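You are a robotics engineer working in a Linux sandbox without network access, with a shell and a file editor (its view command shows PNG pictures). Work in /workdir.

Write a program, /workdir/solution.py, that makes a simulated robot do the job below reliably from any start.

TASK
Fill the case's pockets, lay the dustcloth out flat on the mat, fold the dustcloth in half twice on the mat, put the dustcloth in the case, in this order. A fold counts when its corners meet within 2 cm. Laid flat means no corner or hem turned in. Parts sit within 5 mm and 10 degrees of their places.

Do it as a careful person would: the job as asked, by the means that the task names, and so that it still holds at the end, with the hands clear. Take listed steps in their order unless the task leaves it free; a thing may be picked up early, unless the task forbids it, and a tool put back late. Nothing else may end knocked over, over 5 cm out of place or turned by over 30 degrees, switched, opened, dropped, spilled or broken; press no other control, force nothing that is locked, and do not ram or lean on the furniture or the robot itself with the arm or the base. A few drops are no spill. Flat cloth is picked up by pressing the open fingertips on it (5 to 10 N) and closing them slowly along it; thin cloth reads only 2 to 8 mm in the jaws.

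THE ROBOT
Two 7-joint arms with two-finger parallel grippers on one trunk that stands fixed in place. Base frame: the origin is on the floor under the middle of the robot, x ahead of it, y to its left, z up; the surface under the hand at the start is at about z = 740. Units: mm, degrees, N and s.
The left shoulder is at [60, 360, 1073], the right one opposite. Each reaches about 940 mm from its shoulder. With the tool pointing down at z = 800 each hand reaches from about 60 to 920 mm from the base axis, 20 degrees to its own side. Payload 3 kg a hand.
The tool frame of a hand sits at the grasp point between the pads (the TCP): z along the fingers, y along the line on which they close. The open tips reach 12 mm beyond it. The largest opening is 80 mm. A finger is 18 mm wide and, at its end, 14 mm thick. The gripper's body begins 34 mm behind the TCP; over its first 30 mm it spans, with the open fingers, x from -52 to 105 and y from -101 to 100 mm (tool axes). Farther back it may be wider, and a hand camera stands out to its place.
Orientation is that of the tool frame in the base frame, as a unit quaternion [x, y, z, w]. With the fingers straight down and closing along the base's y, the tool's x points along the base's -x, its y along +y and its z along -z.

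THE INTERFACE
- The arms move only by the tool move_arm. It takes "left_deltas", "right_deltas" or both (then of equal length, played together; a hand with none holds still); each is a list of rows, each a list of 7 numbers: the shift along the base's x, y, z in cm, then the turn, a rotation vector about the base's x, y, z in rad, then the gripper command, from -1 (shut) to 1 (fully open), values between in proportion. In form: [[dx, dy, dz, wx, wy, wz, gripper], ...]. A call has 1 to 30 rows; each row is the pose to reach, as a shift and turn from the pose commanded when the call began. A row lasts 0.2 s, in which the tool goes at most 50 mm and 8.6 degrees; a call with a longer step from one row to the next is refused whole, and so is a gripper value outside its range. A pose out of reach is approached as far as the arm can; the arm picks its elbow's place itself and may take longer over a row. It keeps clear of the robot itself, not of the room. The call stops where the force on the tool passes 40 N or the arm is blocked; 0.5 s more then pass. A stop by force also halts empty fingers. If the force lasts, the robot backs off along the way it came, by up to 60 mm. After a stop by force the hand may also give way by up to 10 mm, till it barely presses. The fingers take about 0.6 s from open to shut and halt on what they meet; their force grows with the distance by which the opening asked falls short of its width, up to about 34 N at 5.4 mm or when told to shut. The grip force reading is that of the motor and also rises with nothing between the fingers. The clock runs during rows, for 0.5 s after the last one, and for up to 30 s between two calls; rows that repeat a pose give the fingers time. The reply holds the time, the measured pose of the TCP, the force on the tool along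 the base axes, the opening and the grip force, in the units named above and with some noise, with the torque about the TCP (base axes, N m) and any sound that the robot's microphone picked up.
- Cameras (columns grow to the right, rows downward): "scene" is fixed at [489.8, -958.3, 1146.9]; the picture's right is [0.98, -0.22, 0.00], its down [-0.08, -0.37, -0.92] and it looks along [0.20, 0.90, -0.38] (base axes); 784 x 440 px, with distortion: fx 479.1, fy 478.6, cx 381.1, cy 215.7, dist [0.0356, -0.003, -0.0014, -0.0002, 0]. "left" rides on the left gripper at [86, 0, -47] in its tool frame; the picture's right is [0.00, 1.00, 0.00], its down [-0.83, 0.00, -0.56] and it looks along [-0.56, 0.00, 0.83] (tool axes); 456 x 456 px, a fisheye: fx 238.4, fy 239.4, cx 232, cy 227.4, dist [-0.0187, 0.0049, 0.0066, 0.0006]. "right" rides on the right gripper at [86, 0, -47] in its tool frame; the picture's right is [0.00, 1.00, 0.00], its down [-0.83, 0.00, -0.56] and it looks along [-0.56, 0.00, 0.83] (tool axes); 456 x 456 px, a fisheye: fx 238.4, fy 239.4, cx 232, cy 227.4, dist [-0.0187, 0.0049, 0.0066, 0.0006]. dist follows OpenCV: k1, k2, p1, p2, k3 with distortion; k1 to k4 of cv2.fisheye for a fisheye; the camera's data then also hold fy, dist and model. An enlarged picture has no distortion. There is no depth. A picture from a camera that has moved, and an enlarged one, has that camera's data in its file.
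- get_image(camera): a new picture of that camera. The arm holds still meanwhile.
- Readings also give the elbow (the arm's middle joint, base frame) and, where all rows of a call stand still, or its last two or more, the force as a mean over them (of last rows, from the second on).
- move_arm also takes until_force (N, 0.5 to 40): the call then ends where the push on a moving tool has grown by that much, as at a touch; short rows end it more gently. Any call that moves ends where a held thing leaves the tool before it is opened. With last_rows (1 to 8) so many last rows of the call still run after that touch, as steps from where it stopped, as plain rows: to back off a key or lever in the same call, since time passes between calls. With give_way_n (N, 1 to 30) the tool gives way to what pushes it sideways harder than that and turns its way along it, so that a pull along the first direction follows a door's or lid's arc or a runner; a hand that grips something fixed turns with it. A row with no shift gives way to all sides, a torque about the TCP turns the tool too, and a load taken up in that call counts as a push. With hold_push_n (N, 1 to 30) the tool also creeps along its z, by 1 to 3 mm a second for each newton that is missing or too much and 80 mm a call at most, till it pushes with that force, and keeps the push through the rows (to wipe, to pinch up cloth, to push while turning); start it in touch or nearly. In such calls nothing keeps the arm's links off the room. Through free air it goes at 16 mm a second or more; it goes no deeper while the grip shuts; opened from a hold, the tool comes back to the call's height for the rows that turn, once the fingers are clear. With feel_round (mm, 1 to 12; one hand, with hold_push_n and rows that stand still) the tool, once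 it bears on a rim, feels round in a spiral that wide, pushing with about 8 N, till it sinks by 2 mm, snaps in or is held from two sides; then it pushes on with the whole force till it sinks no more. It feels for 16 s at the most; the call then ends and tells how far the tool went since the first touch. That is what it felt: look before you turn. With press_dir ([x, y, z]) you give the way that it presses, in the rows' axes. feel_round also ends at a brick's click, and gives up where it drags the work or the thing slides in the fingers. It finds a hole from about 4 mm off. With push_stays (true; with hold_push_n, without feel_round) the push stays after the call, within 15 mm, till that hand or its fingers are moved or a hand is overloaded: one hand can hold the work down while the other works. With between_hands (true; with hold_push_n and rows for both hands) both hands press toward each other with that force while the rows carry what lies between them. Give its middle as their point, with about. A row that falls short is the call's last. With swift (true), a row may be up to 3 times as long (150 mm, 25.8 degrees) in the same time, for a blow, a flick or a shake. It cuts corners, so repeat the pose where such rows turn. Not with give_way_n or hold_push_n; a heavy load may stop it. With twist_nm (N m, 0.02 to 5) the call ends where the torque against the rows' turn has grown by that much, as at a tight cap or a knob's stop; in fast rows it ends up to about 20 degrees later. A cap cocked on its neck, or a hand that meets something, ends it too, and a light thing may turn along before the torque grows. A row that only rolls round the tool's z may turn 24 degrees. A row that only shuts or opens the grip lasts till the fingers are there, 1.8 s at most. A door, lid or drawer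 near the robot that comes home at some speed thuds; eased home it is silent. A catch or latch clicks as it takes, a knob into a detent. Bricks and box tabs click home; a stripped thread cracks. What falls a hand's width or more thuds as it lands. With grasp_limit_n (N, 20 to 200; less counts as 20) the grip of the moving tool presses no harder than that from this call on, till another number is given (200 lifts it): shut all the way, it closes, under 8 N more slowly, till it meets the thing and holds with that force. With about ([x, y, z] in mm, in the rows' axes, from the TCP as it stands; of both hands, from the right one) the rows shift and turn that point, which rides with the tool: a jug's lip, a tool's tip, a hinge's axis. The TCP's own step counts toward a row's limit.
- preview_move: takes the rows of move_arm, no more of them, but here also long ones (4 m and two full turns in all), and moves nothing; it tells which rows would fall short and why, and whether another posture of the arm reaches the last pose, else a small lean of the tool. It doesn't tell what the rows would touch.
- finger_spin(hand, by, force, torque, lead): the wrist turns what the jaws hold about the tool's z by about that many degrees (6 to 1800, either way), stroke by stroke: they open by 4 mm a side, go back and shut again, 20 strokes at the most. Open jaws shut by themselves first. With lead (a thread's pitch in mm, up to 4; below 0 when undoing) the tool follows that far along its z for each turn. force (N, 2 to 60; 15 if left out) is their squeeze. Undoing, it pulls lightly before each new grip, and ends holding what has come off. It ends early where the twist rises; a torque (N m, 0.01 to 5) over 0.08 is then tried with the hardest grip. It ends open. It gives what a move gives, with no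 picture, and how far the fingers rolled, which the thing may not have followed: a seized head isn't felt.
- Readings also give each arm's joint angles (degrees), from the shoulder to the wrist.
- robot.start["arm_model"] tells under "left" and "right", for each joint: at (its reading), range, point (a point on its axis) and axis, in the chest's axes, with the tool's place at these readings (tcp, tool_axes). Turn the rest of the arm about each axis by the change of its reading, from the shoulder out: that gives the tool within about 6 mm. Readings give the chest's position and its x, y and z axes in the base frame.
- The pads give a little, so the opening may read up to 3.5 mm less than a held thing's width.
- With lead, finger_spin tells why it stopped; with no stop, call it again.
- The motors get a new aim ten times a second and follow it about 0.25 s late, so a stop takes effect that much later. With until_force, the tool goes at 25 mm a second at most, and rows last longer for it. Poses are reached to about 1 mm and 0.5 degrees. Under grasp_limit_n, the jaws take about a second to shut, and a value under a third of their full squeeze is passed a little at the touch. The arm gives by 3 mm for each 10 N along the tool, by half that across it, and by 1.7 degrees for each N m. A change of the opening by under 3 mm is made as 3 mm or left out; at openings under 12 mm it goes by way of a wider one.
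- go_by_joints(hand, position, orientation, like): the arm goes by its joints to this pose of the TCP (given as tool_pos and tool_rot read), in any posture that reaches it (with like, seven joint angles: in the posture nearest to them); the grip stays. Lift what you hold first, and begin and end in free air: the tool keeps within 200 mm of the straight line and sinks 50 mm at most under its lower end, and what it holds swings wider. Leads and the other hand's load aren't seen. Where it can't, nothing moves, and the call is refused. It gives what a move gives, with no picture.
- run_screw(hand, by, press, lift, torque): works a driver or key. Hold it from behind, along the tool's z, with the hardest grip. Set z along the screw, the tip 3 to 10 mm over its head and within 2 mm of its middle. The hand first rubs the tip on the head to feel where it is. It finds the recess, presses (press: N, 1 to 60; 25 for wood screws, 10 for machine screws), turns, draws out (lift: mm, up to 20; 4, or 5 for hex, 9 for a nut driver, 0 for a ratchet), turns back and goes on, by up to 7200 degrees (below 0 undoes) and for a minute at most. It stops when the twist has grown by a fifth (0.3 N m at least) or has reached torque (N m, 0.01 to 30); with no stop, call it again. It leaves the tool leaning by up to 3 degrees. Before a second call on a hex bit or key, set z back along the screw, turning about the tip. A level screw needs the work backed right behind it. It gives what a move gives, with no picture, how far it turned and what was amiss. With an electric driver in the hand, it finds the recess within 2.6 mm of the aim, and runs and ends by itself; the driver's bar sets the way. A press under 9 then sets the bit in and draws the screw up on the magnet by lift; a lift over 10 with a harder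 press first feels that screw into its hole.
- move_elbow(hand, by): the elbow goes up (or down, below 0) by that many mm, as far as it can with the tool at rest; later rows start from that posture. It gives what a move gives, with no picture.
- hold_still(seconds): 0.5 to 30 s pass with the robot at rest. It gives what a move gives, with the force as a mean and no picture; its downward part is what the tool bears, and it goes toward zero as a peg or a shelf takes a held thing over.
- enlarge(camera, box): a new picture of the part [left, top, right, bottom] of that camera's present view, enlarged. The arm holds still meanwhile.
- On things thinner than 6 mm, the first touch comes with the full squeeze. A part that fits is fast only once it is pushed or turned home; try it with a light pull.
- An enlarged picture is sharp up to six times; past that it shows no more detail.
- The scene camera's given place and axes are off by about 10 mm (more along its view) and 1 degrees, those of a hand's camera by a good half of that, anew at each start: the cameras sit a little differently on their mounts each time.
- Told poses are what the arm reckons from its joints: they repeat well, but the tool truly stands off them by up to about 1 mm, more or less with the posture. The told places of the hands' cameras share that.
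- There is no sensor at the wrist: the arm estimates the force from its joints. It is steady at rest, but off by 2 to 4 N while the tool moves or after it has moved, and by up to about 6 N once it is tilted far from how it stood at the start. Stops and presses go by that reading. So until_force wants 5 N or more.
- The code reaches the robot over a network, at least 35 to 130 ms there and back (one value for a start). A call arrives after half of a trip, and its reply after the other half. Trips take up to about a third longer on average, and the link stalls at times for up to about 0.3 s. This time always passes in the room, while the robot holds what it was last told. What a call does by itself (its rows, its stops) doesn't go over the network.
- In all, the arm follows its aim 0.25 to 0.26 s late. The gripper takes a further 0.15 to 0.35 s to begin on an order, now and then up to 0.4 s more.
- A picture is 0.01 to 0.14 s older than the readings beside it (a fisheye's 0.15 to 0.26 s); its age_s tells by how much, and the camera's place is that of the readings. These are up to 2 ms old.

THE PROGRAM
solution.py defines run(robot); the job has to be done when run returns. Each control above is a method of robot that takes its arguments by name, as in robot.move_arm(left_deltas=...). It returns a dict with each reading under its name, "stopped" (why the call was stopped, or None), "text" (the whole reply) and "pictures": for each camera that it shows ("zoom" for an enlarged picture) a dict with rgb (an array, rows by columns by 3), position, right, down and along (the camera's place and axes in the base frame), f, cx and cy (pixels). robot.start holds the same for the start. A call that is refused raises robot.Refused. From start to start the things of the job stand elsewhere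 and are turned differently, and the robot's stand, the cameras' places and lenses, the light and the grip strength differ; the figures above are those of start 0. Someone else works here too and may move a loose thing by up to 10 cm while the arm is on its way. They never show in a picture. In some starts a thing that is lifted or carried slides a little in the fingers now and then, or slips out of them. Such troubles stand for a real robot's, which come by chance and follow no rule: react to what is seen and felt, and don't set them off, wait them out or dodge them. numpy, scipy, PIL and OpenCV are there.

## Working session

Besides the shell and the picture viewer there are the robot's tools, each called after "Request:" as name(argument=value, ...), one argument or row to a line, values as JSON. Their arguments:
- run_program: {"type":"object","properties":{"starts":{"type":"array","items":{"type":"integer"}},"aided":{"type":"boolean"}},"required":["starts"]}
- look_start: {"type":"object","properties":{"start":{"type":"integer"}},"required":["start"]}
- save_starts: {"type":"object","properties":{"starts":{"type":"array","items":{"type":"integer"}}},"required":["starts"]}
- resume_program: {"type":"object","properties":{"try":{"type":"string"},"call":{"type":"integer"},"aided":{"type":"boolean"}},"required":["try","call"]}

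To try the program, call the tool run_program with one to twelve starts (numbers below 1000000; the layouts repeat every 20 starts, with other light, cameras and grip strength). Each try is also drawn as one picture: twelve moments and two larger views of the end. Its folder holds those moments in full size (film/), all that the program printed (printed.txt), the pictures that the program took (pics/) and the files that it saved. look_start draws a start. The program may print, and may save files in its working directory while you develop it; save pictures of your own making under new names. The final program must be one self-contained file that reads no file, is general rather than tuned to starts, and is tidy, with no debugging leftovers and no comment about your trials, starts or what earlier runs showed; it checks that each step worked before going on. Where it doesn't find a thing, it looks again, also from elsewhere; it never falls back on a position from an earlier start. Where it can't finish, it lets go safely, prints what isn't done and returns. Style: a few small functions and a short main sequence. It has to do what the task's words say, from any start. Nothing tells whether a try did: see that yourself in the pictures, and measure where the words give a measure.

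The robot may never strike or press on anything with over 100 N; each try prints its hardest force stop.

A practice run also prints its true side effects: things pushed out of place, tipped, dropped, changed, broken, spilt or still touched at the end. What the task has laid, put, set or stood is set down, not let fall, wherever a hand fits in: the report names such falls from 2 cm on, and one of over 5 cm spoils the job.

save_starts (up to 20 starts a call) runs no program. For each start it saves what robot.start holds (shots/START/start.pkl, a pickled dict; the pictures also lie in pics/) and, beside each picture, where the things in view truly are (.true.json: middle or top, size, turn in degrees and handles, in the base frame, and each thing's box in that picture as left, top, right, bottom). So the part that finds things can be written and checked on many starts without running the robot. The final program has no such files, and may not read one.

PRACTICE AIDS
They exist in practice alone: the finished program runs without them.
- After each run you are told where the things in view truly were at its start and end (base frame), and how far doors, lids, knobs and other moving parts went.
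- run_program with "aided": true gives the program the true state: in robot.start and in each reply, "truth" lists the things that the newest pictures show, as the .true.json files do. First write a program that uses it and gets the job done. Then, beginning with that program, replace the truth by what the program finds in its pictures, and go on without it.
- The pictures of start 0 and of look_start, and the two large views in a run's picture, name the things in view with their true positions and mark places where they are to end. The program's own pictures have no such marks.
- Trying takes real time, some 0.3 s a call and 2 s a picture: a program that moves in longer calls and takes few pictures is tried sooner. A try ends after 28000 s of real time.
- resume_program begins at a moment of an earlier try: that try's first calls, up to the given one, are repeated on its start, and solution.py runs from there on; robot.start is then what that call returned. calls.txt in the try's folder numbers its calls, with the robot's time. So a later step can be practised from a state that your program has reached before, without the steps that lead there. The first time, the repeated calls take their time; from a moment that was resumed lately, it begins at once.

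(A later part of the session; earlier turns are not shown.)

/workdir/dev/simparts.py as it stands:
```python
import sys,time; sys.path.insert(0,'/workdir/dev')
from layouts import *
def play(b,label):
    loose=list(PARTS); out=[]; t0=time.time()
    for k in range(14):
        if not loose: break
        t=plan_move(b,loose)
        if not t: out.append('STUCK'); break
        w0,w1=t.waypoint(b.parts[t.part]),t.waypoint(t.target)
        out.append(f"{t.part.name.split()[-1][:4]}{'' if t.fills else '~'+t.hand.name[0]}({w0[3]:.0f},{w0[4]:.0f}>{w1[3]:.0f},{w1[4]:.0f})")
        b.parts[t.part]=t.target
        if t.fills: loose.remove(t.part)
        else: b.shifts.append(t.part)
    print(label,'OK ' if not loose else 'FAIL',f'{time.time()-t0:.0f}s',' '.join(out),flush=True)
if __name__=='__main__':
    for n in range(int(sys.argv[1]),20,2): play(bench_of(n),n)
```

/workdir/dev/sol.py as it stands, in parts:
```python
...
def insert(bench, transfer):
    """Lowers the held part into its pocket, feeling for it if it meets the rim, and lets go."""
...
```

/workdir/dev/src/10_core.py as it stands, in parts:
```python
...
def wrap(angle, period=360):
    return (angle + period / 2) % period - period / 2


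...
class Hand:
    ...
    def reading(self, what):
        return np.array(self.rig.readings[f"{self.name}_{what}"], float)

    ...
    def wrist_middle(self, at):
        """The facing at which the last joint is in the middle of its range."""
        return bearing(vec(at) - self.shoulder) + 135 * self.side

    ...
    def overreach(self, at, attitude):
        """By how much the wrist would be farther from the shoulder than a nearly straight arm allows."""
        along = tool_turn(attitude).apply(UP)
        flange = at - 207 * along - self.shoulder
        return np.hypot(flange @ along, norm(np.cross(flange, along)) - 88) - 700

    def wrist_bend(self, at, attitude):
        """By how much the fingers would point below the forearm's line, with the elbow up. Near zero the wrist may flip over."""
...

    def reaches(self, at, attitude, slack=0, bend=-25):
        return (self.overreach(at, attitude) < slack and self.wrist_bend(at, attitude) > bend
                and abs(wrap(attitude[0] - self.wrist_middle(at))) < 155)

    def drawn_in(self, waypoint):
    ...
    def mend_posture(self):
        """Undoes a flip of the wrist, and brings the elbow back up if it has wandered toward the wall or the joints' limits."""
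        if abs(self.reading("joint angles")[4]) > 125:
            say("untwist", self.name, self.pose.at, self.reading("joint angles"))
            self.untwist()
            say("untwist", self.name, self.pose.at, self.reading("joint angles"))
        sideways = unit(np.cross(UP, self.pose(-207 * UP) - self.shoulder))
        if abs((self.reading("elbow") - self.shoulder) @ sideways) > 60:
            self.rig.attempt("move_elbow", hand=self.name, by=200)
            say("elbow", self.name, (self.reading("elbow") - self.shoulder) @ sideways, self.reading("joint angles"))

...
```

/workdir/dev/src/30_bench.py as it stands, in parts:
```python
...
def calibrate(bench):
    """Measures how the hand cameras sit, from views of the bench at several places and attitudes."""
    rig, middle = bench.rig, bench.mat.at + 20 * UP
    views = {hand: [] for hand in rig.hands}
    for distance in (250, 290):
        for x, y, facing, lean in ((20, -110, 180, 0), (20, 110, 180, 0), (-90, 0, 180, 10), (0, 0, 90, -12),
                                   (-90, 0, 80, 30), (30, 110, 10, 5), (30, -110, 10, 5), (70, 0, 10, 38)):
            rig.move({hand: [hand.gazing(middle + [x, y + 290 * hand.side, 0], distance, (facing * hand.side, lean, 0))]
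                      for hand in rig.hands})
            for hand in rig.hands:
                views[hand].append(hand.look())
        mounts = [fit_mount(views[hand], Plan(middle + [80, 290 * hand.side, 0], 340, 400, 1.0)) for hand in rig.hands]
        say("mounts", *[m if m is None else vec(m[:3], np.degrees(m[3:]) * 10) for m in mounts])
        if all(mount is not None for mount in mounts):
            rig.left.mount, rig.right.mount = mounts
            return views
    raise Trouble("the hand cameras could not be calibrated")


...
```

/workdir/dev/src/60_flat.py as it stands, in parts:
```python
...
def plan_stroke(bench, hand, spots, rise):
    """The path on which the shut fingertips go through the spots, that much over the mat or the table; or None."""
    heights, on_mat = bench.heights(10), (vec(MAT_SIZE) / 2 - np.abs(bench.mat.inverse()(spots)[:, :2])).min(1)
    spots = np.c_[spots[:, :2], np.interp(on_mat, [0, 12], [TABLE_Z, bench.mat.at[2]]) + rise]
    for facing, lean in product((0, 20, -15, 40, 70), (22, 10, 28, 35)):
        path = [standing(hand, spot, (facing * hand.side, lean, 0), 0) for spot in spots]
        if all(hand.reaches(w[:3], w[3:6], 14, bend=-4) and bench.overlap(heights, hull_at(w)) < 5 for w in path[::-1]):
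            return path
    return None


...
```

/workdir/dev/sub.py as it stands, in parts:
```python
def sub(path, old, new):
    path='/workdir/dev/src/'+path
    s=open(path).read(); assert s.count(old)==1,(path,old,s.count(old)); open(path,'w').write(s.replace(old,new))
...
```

```bash
cd /workdir && cat dev/debug.py dev/x0.py dev/build.py; grep "\[elbow\]" runs/113_*/log.txt | cut -c1-220 | head -50
```

```text
# ======== DEV RECORDER
import pickle as _pk, time as _time
def _log(*a):
    with open('log.txt', 'a') as f: print(*a, file=f)
MAX_CALLS, MAX_REAL, VERBOSE = 1400, 3600, 70
class _Rec:
    def __init__(s, robot):
        s._r = robot; s.start = robot.start; s.Refused = robot.Refused; s.shots = []; s.last = robot.start; s.n = 0; s.count = 0; s.t0 = _time.time(); s.tag = ''; s.truth = robot.start.get('truth')
    def __getattr__(s, name):
        f = getattr(s._r, name)
        def g(**k):
            if s.count > MAX_CALLS or _time.time() - s.t0 > MAX_REAL: raise SystemExit('dev limit')
            s.count += 1
            r = f(**k); s.n += 1
            if 'left_tool_pos' in r: s.last = r
            if r.get('truth'): s.truth = r['truth']
            if r.get('stopped') and 'as was asked' not in r['stopped']: _log('   [stop]', s.n, r['stopped'][:int(VERBOSE)], r.get('left_contact_force'), r.get('right_contact_force'), *([r.get(h + k) for h in ('left', 'right') for k in ('_tool_pos', '_elbow', '_joint angles')] if 'blocked' in r['stopped'] or 'limit' in r['stopped'] else []))
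            odd = [l[:10]+'..'+l[-75:] for l in r.get('text', '').split('\n') if any(w in l for w in ('sound', 'short', 'leant', 'heard', 'thud'))]
            if odd and name != 'move_elbow': _log('   [text]', s.n, odd)
            if 'left_elbow' in r and _RIG and r['left_elbow'][1] > 400: _log('   [elbow]', s.n, r['left_elbow'], r['left_joint angles'])
            for c, p in r.get('pictures', {}).items():
                p = dict(p); p['cam'] = k.get('camera'); p['tag'] = f'c{s.n} {s.tag}'; p['truth'] = r.get('truth'); p['call'] = s.n
                p['read'] = {a: b for a, b in s.last.items() if a not in ('pictures', 'text', 'arm_model', 'truth')}
                p['mount'] = getattr(_RIG[0], k.get('camera'), None).mount.copy() if _RIG and k.get('camera') in ('left', 'right') else None
                s.shots.append(p)
            return r
        return g
_RIG = []
_rig_init = Rig.__init__
def _init(self, robot):
    _rig_init(self, robot); _RIG[:] = [self]
Rig.__init__ = _init
def say(*a):
    r = _RIG[0].robot
    _log(f"[{r.n} t{r.last['time']}]", *[np.round(x, 1) if isinstance(x, (np.ndarray, float)) else x for x in a])
def truth(name):
    for t in _RIG[0].robot.truth or []:
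        if t['name'] == name: return t
np.set_printoptions(suppress=True, linewidth=200)
def _wrap(fn):
    def run(robot):
        rec = _Rec(robot); t0 = _time.time()
        try: fn(rec)
        finally:
            _pk.dump(rec.shots, open('shots.pkl', 'wb')); _log('real', round(_time.time() - t0), 'cpu', round(_time.process_time()))
    return run
import glob as _glob
def checkpoint(bench, name='cp', **extra):
    rig = bench.rig; rig.rest(0.5); r = rig.robot
    state = dict(time=r.last['time'], pos=vec(r.last['left_tool_pos'], r.last['right_tool_pos']), call=r.n, lens={c: dict(p) for c, p in r.start['pictures'].items()},
                 hands={h.name: (h.mount, h.grey, h.opening) for h in rig.hands}, mat=(bench.mat.at, bench.mat.rot.as_quat()), case=(bench.case.at, bench.case.rot.as_quat()),
                 parts={p.name: (q.at, q.rot.as_quat()) for p, q in bench.parts.items()}, extra=extra, table=(bench.edge_x, bench.wall_y))
    _pk.dump(state, open(f'{name}_{r.n}.pkl', 'wb')); say('CHECKPOINT', name, r.n)
def restore(robot, pattern='*/cp*'):
    best = None
    for f in _glob.glob(f'/workdir/runs/{pattern}.pkl'):
        s = _pk.load(open(f, 'rb'))
        d = abs(s['time'] - robot.start['time']) + norm(s['pos'] - vec(robot.start['left_tool_pos'], robot.start['right_tool_pos']))
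        if best is None or d < best[0]: best = d, s, f
    d, s, f = best; _log('restored', f, d)
    robot.start = dict(robot.start, pictures=s['lens']); robot.n = s['call']
    bench = Bench(Rig(robot)); P = lambda a: Pose(a[0], Rotation.from_quat(a[1]))
    for h in bench.rig.hands: h.mount, h.grey, h.opening = s['hands'][h.name]
    bench.mat, bench.case = P(s['mat']), P(s['case'])
    bench.parts = {p: P(s['parts'][p.name]) for p in PARTS if p.name in s['parts']}
    bench.extra = s['extra']; bench.edge_x, bench.wall_y = s.get('table', (530, bench.mat.at[1] + 565))
    return bench
def tcloth():
    t = truth('dustcloth')
    return t and (np.array(t['own_corners']), t.get('lies_open'))
def scene():
    _RIG[0].robot.get_image(camera='scene')

def tgaps():
    t = tcloth()
    if t: return [round(float(norm(t[0][i] - t[0][j]))) for i, j in combinations(range(4), 2)]
MAX_REAL=1400
import sys,glob,re
src=''.join(open(f).read().rstrip('\n')+'\n\n\n' for f in sorted(glob.glob('/workdir/dev/src/*.py'))).rstrip('\n')+'\n'
open('/workdir/dev/sol.py','w').write(src+'\n\nif "say" not in globals():\n    def say(*a): pass\n')
if len(sys.argv)>1 and sys.argv[1]=='final':
    src=re.sub(r'^ *(say|checkpoint)\(.*\n','',src,flags=re.M)
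else:
    src+=open('/workdir/dev/debug.py').read()
    if len(sys.argv)>1: src+='\n'+open(sys.argv[1]).read()
    src+='\nrun = _wrap(run)\n'
compile(src,'solution.py','exec')
open('/workdir/solution.py','w').write(src)
runs/113_start0/log.txt:   [elbow] 26 [297.0, 412.0, 1291.0] [-21.4, 34.7, 27.7, 93.0, -20.7, 52.1, -156.4]
runs/113_start0/log.txt:   [elbow] 27 [297.0, 412.1, 1291.8] [-21.3, 34.6, 27.6, 93.2, -20.8, 52.0, -156.1]
runs/113_start1/log.txt:   [elbow] 26 [302.0, 414.9, 1284.9] [-21.8, 36.1, 28.0, 90.9, -21.4, 53.4, -157.0]
runs/113_start1/log.txt:   [elbow] 27 [302.1, 415.1, 1286.0] [-21.7, 36.0, 27.9, 91.1, -21.4, 53.3, -156.7]
runs/113_start1/log.txt:   [elbow] 437 [119.1, 402.1, 1392.1] [62.7, -9.2, -60.1, 130.0, -10.0, 54.9, -111.1]
runs/113_start1/log.txt:   [elbow] 438 [119.1, 402.1, 1392.1] [62.6, -9.2, -60.1, 130.0, -10.0, 54.9, -111.0]
runs/113_start11/log.txt:   [elbow] 18 [294.1, 418.9, 1293.1] [-20.9, 33.5, 19.7, 92.5, 1.3, 56.3, -95.3]
runs/113_start11/log.txt:   [elbow] 19 [293.0, 418.9, 1293.8] [-20.8, 33.5, 19.6, 92.6, 1.3, 56.2, -95.1]
runs/113_start11/log.txt:   [elbow] 26 [293.0, 442.0, 1286.9] [-27.7, 35.5, 25.3, 91.0, -18.5, 52.3, -166.6]
runs/113_start11/log.txt:   [elbow] 27 [292.2, 442.0, 1287.1] [-27.7, 35.4, 25.2, 91.1, -18.6, 52.1, -166.3]
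runs/113_start11/log.txt:   [elbow] 342 [309.9, 412.9, 1276.0] [-15.0, 37.1, 9.4, 112.0, -10.8, 31.4, -87.7]
runs/113_start11/log.txt:   [elbow] 343 [309.9, 412.9, 1276.0] [-15.0, 37.1, 9.4, 112.0, -10.8, 31.3, -87.8]
runs/113_start11/log.txt:   [elbow] 344 [309.9, 412.9, 1276.0] [-15.0, 37.1, 9.4, 112.0, -10.8, 31.3, -87.8]
runs/113_start11/log.txt:   [elbow] 347 [309.9, 412.9, 1276.0] [-15.0, 37.1, 9.4, 112.0, -10.8, 31.3, -87.7]
runs/113_start11/log.txt:   [elbow] 348 [309.9, 412.9, 1276.0] [-15.0, 37.1, 9.4, 112.0, -10.8, 31.3, -87.7]
runs/113_start11/log.txt:   [elbow] 349 [309.9, 412.9, 1276.0] [-15.0, 37.1, 9.4, 112.0, -10.8, 31.3, -87.7]
runs/113_start11/log.txt:   [elbow] 350 [309.9, 412.9, 1276.0] [-15.0, 37.1, 9.4, 112.0, -10.8, 31.3, -87.7]
runs/113_start11/log.txt:   [elbow] 351 [309.9, 412.9, 1276.0] [-15.1, 37.1, 9.4, 112.0, -10.8, 31.3, -87.7]
runs/113_start12/log.txt:   [elbow] 18 [294.7, 428.0, 1289.9] [-23.4, 34.6, 22.0, 91.5, -0.3, 57.1, -94.9]
runs/113_start12/log.txt:   [elbow] 19 [294.7, 428.0, 1289.9] [-23.4, 34.6, 22.0, 91.5, -0.3, 57.1, -95.0]
runs/113_start12/log.txt:   [elbow] 26 [295.0, 451.0, 1281.0] [-29.9, 37.0, 27.4, 89.3, -20.2, 53.5, -166.7]
runs/113_start12/log.txt:   [elbow] 27 [295.0, 451.0, 1281.0] [-29.8, 37.0, 27.4, 89.4, -20.2, 53.4, -166.6]
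runs/113_start12/log.txt:   [elbow] 402 [310.1, 416.9, 1276.0] [-16.0, 37.2, 10.0, 111.9, -11.5, 31.6, -88.2]
runs/113_start12/log.txt:   [elbow] 403 [309.8, 416.0, 1276.0] [-15.9, 37.2, 9.9, 111.7, -11.5, 32.3, -88.0]
runs/113_start12/log.txt:   [elbow] 404 [309.8, 416.0, 1276.0] [-15.9, 37.2, 9.9, 111.7, -11.5, 32.3, -88.0]
runs/113_start12/log.txt:   [elbow] 407 [310.1, 415.9, 1275.1] [-15.9, 37.2, 9.9, 111.6, -11.5, 32.3, -88.0]
runs/113_start12/log.txt:   [elbow] 408 [310.1, 415.9, 1275.1] [-15.9, 37.2, 9.9, 111.6, -11.5, 32.3, -88.0]
runs/113_start12/log.txt:   [elbow] 409 [310.1, 415.9, 1275.1] [-15.9, 37.2, 9.9, 111.6, -11.5, 32.3, -88.0]
runs/113_start12/log.txt:   [elbow] 410 [310.1, 415.9, 1275.1] [-15.9, 37.2, 9.9, 111.6, -11.5, 32.3, -88.0]
runs/113_start12/log.txt:   [elbow] 411 [310.1, 415.9, 1275.1] [-15.9, 37.2, 9.9, 111.6, -11.5, 32.3, -88.0]
runs/113_start2/log.txt:   [elbow] 26 [295.0, 421.9, 1291.0] [-25.1, 35.1, 31.5, 93.9, -23.5, 52.3, -155.5]
runs/113_start2/log.txt:   [elbow] 27 [295.0, 421.9, 1291.0] [-25.1, 35.0, 31.4, 94.0, -23.5, 52.2, -155.4]
runs/113_start3/log.txt:   [elbow] 26 [302.2, 413.9, 1286.1] [-21.4, 36.0, 27.8, 91.1, -21.1, 53.1, -157.0]
runs/113_start3/log.txt:   [elbow] 27 [301.9, 413.1, 1286.0] [-21.4, 35.9, 27.7, 91.2, -21.2, 53.0, -156.7]
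runs/113_start4/log.txt:   [elbow] 26 [304.1, 413.8, 1282.9] [-21.5, 36.8, 28.7, 89.9, -22.2, 54.1, -156.1]
runs/113_start4/log.txt:   [elbow] 27 [304.1, 413.8, 1282.9] [-21.4, 36.7, 28.5, 90.0, -22.2, 53.9, -155.8]
runs/113_start5/log.txt:   [elbow] 26 [297.0, 406.2, 1293.0] [-19.2, 33.9, 24.6, 93.5, -18.8, 51.2, -158.0]
runs/113_start5/log.txt:   [elbow] 27 [297.0, 406.0, 1294.0] [-19.1, 33.9, 24.6, 93.5, -18.8, 51.1, -157.9]
```

```bash
cd /workdir && cut -c1-330 runs/122_start2/log.txt | head -40; cat dev/layouts.py
```

```text
[1 t6.2] right [ 650.4 -249.9  900.4    0.2    0.1    0.1   80. ] [  -7.4   22.8   18.6  116.   -10.4   42.7 -162.8]
[2 t7.8] right [ 559.8 -239.7  859.8  -20.3   22.1   -0.    80. ] [ 17.8  14.1  -8.1 140.7 -56.4  10.9 -95.1]
[3 t8.9] right [ 520.5 -260.   850.1  -19.5   34.7   -0.    80. ] [  33.3   12.4  -23.8  142.6 -109.6   12.9  -42.2]
[4 t10.2] right [ 519.9 -259.7  849.8   -0.5   40.2    0.1   80. ] [  24.3   12.5  -13.   140.  -154.3   12.8  -14.1]
[5 t12.1] right [ 519.7 -300.7  850.4   15.1   39.8   -0.2   80. ] [ -58.    23.8   56.3  140.8 -163.4   12.5  -43.3]
[6 t14.6] right [ 560.6 -301.2  850.2   20.    15.     0.4   80. ] [  23.6   30.8  -27.8  114.1 -139.   -29.8  -53.7]
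[6 t14.6] untwist right [ 560.6 -301.2  850.2] [  23.6   30.8  -27.8  114.1 -139.   -29.8  -53.7]
   [text] 7 ['right hand..nt 5, 6 at its end (1 is at the shoulder); short by 8.0 mm and 0.0 degrees)']
[8 t21.0] untwist right [ 620.2 -199.8 1050.4] [  14.5    6.9    1.5  113.1   -0.2   59.8 -104.8]
[8 t21.0] [ 620.2 -199.8 1050.4  -59.1    0.1    0.3   80. ] [  14.5    6.9    1.5  113.1   -0.2   59.8 -104.8] time: 21.0
left_tool_pos: [452.4, 247.3, 1078.7]
left_tool_rot: [0.0, 1.0, 0.0, 0.0]
left_contact_force: [0.3, -0.5, 0.3]
left_ft_torque: [0.16, 0.11, -0.01]
left_width: 80.0
left_grasp_force: 0.2
left_joint angles: [6.4, -25.0, 8.9, 142.9, 4.3, 61.9, 12.5]
left_elbow: [-1.0, 354.1, 1393.9]
right_to
[9 t23.1] [ 565.  -350.2 1029.6  -60.1   -0.1   -0.3   80. ] [   6.6   -4.3   -5.4  130.1   -0.5   54.6 -118.4]
[10 t29.2] left [650.7 250.2 899.6   0.   -0.1   0.   80. ] [   4.7   21.9    6.   116.    -3.2   42.4 -167.4]
[11 t30.9] left [559.4 239.8 860.2  20.1  22.   -0.   80. ] [  36.9   15.   -26.2  142.6  -44.2    7.2 -104.3]
[12 t32.3] left [519.9 260.7 850.5  19.9  35.3   0.   80. ] [  63.5   19.9  -53.5  140.2 -115.     4.3  -30.2]
[13 t33.8] left [519.9 259.6 850.    0.1  39.7  -0.   80. ] [  40.4   14.3  -27.6  138.7 -160.7   10.4   -4.4]
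   [stop] 14 stopped in row 3 (left hand): the arm was blocked (forearm on somethin [-0.3, -1.6, 1.6] [0.0, 2.1, -0.8] [519.6, 279.1, 855.6] [209.1, 432.1, 1353.9] [-48.7, 19.2, 51.5, 141.0, -161.9, 13.2, -39.2] [564.4, -347.1, 1030.5] [118.3, -361.0, 1394.1] [6.8, -4.5, -5.2, 130.1, -0.5, 54.5, -118.6]
   [text] 14 ['the left f..the left forearm leant on something, up to 210 N']
   [elbow] 14 [209.1, 432.1, 1353.9] [-48.7, 19.2, 51.5, 141.0, -161.9, 13.2, -39.2]
[14 t36.3] mishap stopped in row 3 (left hand): the arm was blocked (forearm on something outside); the commanded pose is now the measured one
[14 t36.3] left [519.6 279.1 855.6 -15.2  40.2   2.   80. ] [ -48.7   19.2   51.5  141.  -161.9   13.2  -39.2]
   [stop] 15 stopped in row 2 (left hand): the arm was blocked (forearm on somethin [-0.2, -0.6, -0.6] [0.6, 1.8, -0.2] [525.3, 283.0, 854.7] [216.1, 421.0, 1352.8] [-41.1, 18.6, 43.6, 137.9, -160.2, 8.4, -39.9] [564.9, -345.7, 1030.6] [118.3, -361.0, 1394.1] [6.8, -4.5, -5.1, 130.1, -0.5, 54.5, -118.5]
   [text] 15 ['the left f..the left forearm leant on something, up to 36 N']
   [elbow] 15 [216.1, 421.0, 1352.8] [-41.1, 18.6, 43.6, 137.9, -160.2, 8.4, -39.9]
[15 t38.1] mishap stopped in row 2 (left hand): the arm was blocked (forearm on something outside); the commanded pose is now the measured one
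[15 t38.1] left [525.3 283.  854.7 -15.6  37.2   1.7  80. ] [ -41.1   18.6   43.6  137.9 -160.2    8.4  -39.9]
[15 t38.1] untwist left [525.3 283.  854.7] [ -41.1   18.6   43.6  137.9 -160.2    8.4  -39.9]
   [stop] 17 stopped (left hand): the arm was blocked (forearm on something outside [-0.4, -0.7, -0.5] [0.2, 0.7, -0.4] [629.4, 197.3, 1022.9] [183.0, 435.9, 1366.1] [-65.8, 19.2, 78.6, 129.7, -124.7, 16.9, -53.6] [565.1, -346.3, 1030.6] [118.3, -361.0, 1394.1] [6.8, -4.4, -5.1, 130.0, -0.5, 54.5, -118.5]
   [text] 17 ['the left f..the left forearm leant on something, up to 33 N']
   [elbow] 17 [183.0, 435.9, 1366.1] [-65.8, 19.2, 78.6, 129.7, -124.7, 16.9, -53.6]
[17 t41.0] untwist left [ 629.4  197.3 1022.9] [ -65.8   19.2   78.6  129.7 -124.7   16.9  -53.6]
   [elbow] 18 [180.8, 414.9, 1371.1] [-61.3, 15.4, 73.6, 128.5, -125.6, 14.2, -49.7]
import sys,json,glob,pickle; sys.path.insert(0,'/workdir/dev')
import numpy as np, sol
from sol import *
np.set_printoptions(suppress=True,linewidth=200,precision=1)
class FakeRobot:
    def __init__(s,start): s.start=start
def things(n):
    T={}
    for f in glob.glob(f'/workdir/shots/{n}/pics/*.true.json'):
        d=json.load(open(f))
        for t in (d if isinstance(d,list) else d['things']): T[t['name']]=t
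    return T
def bench_of(n):
    T=things(n); b=Bench(Rig(FakeRobot(pickle.load(open(f'/workdir/shots/{n}/start.pkl','rb')))))
    b.mat=Pose(vec(T['mat']['top']),turn(0)); b.case=Pose(vec(T['case']['top'][0]+74,T['case']['top'][1],740),turn(0)); b.edge_x,b.wall_y=530,b.mat.at[1]+574
    for p in PARTS:
        t=T[p.name]; c=vec(t['centre'])
        if p is DRIVER:
            rot=turn(t['yaw']-90,90); b.parts[p]=Pose(c-rot.apply([0,0,45]),rot); b.parts[p].at[2]+=742-b.parts[p](p.body)[:,2].min()
        else: b.parts[p]=Pose(vec(c[:2],742),turn(t['yaw']+90))
    return b
if __name__=='__main__':
    for n in range(20):
        b=bench_of(n); print(n,b.rig.right.shoulder,bearing(b.parts[DRIVER].rot.apply(-UP)).round(),b.parts[BOX].yaw.round(), things(n)['case']['yaw'], things(n)['mat']['yaw'])
```

```bash
cd /workdir && ls -t dev/*.py | head -30; cat dev/mc_drop.py; cat dev/sub.py; ls dev | grep -i -E "mc|plan"
```

```text
dev/sol.py
dev/x7.py
dev/debug.py
dev/stag.py
dev/ear.py
dev/ik.py
dev/x6.py
dev/x0.py
dev/mc_drop.py
dev/cv.py
dev/x5.py
dev/cs.py
dev/sub.py
dev/simparts2.py
dev/simparts.py
dev/layouts.py
dev/x4.py
dev/build.py
dev/x3.py
dev/xp.py
dev/multi.py
dev/plan.py
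dev/sheet.py
dev/x2.py
dev/x1.py
dev/lib.py
dev/cam.py
import sys,time; sys.path.insert(0,'/workdir/dev')
from simparts import *
for seed in range(int(sys.argv[1]),int(sys.argv[2])):
    r=np.random.default_rng(seed); b=bench_of(11 if seed%5==0 else 0)
    p=(BOTTLE,POT,WAX,DRIVER,BOX,TAPE)[seed%6]
    del b.parts[p]
    for q in PARTS:
        if q is not p and PARTS.index(q)<PARTS.index(p): b.parts[q]=seat(b,q,0)
    loose=[q for q in PARTS if PARTS.index(q)>=PARTS.index(p)]
    H=b.heights(1)
    for _ in range(300):
        c=vec(r.uniform(640,900),b.mat.at[1]+r.uniform(-420,0),0); c[2]=b.floor(c)
        rot=turn(r.uniform(0,360),90) if p not in (BOX,TAPE) and (p is DRIVER or r.random()<0.8) else turn(r.uniform(0,360))
        pose=resting(p,rot,c)
        if b.overlap(H,pose(p.body))<2.6: break
    b.parts[p]=pose
    out=[]; t0=time.time()
    for k in range(12):
        if not loose: break
        t=plan_move(b,loose)
        if not t: out.append('STUCK'); break
        out.append(f"{t.part.name.split()[-1][:4]}{'' if t.fills else '~'+t.hand.name[0]}")
        b.parts[t.part]=t.target
        if t.fills: loose.remove(t.part)
        else: b.shifts.append(t.part)
    print(seed,'OK  ' if not loose else 'FAIL',p.name,(c-[0,b.mat.at[1]+50,0]).round(),'up' if is_upright(pose) else bearing(pose.rot.apply(-UP)).round(),f'{time.time()-t0:.0f}s',' '.join(out),flush=True)
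def sub(path, old, new):
    path='/workdir/dev/src/'+path
    s=open(path).read(); assert s.count(old)==1,(path,old,s.count(old)); open(path,'w').write(s.replace(old,new))
def between(path, a, b, new):
    path='/workdir/dev/src/'+path
    s=open(path).read(); i=s.index(a); j=s.index(b,i+1) if b else len(s); open(path,'w').write(s[:i]+new+s[j:])
mc_drop.py
plan.py
```

```bash
cd /workdir && cat dev/simparts.py; python3 - <<'E'
import sys; sys.path.insert(0,'dev')
from sub import *
sub('10_core.py','''    def reaches(self, at, attitude, slack=0, bend=-25):
        return (self.overreach(at, attitude) < slack and self.wrist_bend(at, attitude) > bend
                and abs(wrap(attitude[0] - self.wrist_middle(at))) < 155)
''','''    def reaches(self, at, attitude, slack=0, may_flip=True):
        """Only the right wrist may come near to flipping: a flip swings the elbow out, and the left one has the wall there."""
        least_bend = -25 if may_flip and self.side < 0 else -2
        return (self.overreach(at, attitude) < slack and self.wrist_bend(at, attitude) > least_bend
                and abs(wrap(attitude[0] - self.wrist_middle(at))) < 155)
''')
sub('60_flat.py','14, bend=-4)','14, may_flip=False)')
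sub('30_bench.py','(30, 110, 10, 5)','(30, 100, 28, 5)')
E
python3 dev/build.py dev/x0.py; time python3 dev/simparts.py 2>&1 | cut -c1-200 | head -30
```

```text
import sys,time; sys.path.insert(0,'/workdir/dev')
from layouts import *
def play(b,label):
    loose=list(PARTS); out=[]; t0=time.time()
    for k in range(14):
        if not loose: break
        t=plan_move(b,loose)
        if not t: out.append('STUCK'); break
        w0,w1=t.waypoint(b.parts[t.part]),t.waypoint(t.target)
        out.append(f"{t.part.name.split()[-1][:4]}{'' if t.fills else '~'+t.hand.name[0]}({w0[3]:.0f},{w0[4]:.0f}>{w1[3]:.0f},{w1[4]:.0f})")
        b.parts[t.part]=t.target
        if t.fills: loose.remove(t.part)
        else: b.shifts.append(t.part)
    print(label,'OK ' if not loose else 'FAIL',f'{time.time()-t0:.0f}s',' '.join(out),flush=True)
if __name__=='__main__':
    for n in range(int(sys.argv[1]),20,2): play(bench_of(n),n)
Traceback (most recent call last):
  File "/workdir/dev/simparts.py", line 16, in <module>
    for n in range(int(sys.argv[1]),20,2): play(bench_of(n),n)
                       ~~~~~~~~^^^
IndexError: list index out of range
real	0m1.452s
user	0m1.296s
sys	0m0.140s
```

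```bash
cd /workdir && (timeout 250 python3 dev/simparts.py 0 > /tmp/s0.txt 2>&1 & timeout 250 python3 dev/simparts.py 1 > /tmp/s1.txt 2>&1; wait); cut -c1-230 /tmp/s0.txt /tmp/s1.txt
```

```text
0 OK  2s bott(6,20>-15,20) pot(24,20>-30,20) box(4,20>-90,20) stic(5,20>-30,20) roll(17,20>-30,20) scre(-67,50>-130,-40)
2 OK  2s bott(-1,20>-15,20) pot(17,20>-30,20) box(44,20>-90,20) stic(15,20>-30,20) roll(24,20>-30,20) scre(-50,50>-130,-40)
4 OK  2s bott(26,20>-15,20) pot(19,20>-30,20) box(6,20>-0,20) stic(14,30>-30,30) roll(2,20>-30,20) scre(-52,50>-130,-40)
6 OK  2s bott(-1,20>-15,20) pot(-3,20>-30,20) box(-4,20>-0,20) stic(5,20>-30,20) roll(27,20>-30,20) scre(-53,50>-130,-40)
8 OK  3s bott(9,20>-15,20) pot(-16,20>-30,20) box(-13,-0>-90,-0) stic(6,20>-30,20) roll(-2,20>-30,20) scre(-82,50>-130,-40)
10 OK  2s bott(0,20>-15,20) pot(9,20>-30,20) box(-7,20>-90,20) stic(13,20>-30,20) roll(44,20>-30,20) scre~r(-66,20>-20,20) scre(-20,50>-130,-40)
12 OK  4s bott(-33,20>-15,20) pot(24,30>-30,30) box(-59,20>0,20) stic(5,20>-30,20) scre(-74,35>-115,-55) roll~l(-3,30>-15,30) roll(15,20>-30,20)
14 OK  2s bott(-15,20>-15,20) pot(-19,20>-30,20) box(19,20>-0,20) stic(-4,20>-30,20) roll(-17,20>-30,20) scre(-76,50>-130,-40)
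16 OK  3s bott(-233,20>-15,20) pot(4,20>-30,20) box(42,20>0,20) stic(29,20>-30,20) roll(12,20>-30,20) scre(-82,50>-130,-40)
18 OK  6s bott(24,20>-15,20) pot(2,20>-30,20) roll(1,20>-15,20) stic~r(17,30>15,30) box(-11,20>0,20) stic(15,20>-30,20) scre~r(-96,20>-20,20) scre(-20,50>-130,-40)
1 OK  1s bott(6,20>-15,20) pot(4,20>-30,20) box(16,30>-0,30) stic(-6,20>-30,20) roll(23,20>-30,20) scre(-31,50>-130,-40)
3 OK  3s bott(24,20>-15,20) pot(-3,20>-30,20) box(-17,20>-90,20) stic(0,20>-30,20) roll(10,20>-30,20) scre~r(-92,-20>-20,-20) scre(-20,50>-130,-40)
5 OK  2s bott(2,20>-15,20) pot(-8,20>-30,20) box(-15,20>-90,20) stic(21,20>-30,20) roll(-49,20>-30,20) scre(-76,50>-130,-40)
7 OK  1s bott(-8,20>-15,20) pot(31,20>-30,20) box(13,20>0,20) stic(-2,20>-30,20) roll(10,30>-30,30) scre(-85,50>-130,-40)
9 OK  6s bott(-34,20>-15,20) pot(25,30>-30,30) roll(10,20>-15,20) stic~r(-4,20>0,20) box(-16,20>-90,20) stic(0,20>-30,20) scre~r(-85,-0>-20,-0) scre(-20,50>-130,-40)
11 OK  2s bott(23,40>-15,40) pot(-33,30>-30,30) box(19,20>-90,20) roll(23,20>-0,20) stic~l(-3,20>-15,20) stic(45,20>-30,20) scre~r(-82,20>-20,20) scre(-20,50>-120,-40)
13 OK  2s bott(-3,20>-15,20) pot(4,20>-30,20) roll(21,20>-15,20) box~l(243,20>-15,20) box(-15,20>0,20) stic(9,20>-30,20) scre(-54,50>-130,-40)
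15 OK  3s bott(13,30>-15,30) pot(16,20>-30,20) box(-49,20>-0,20) stic(8,20>-30,20) roll(18,20>-30,20) scre(-78,50>-130,-40)
17 OK  5s bott(-33,20>-15,20) pot(14,20>-30,20) roll(4,20>-15,20) stic~r(1,20>-0,20) box(-119,20>0,20) stic(-0,20>-30,20) scre~r(-91,20>-20,20) scre(-20,50>-130,-40)
19 OK  2s bott(2,20>-15,20) pot(-2,20>-30,20) box(24,20>-90,20) stic(9,20>-30,20) roll(-29,20>-30,20) scre(-76,50>-130,-40)
```

```bash
cd /workdir && python3 - <<'E'
import sys; sys.path.insert(0,'dev')
from sub import *
sub('10_core.py','''        if abs(self.reading("joint angles")[4]) > 125:''','''        twist, bend = self.reading("joint angles")[4:6]
        if abs(twist) > 110 and bend < 10:''')
E
echo "MAX_REAL=1700" > dev/x0.py; python3 dev/build.py dev/x0.py
```

```text
(no output)
```

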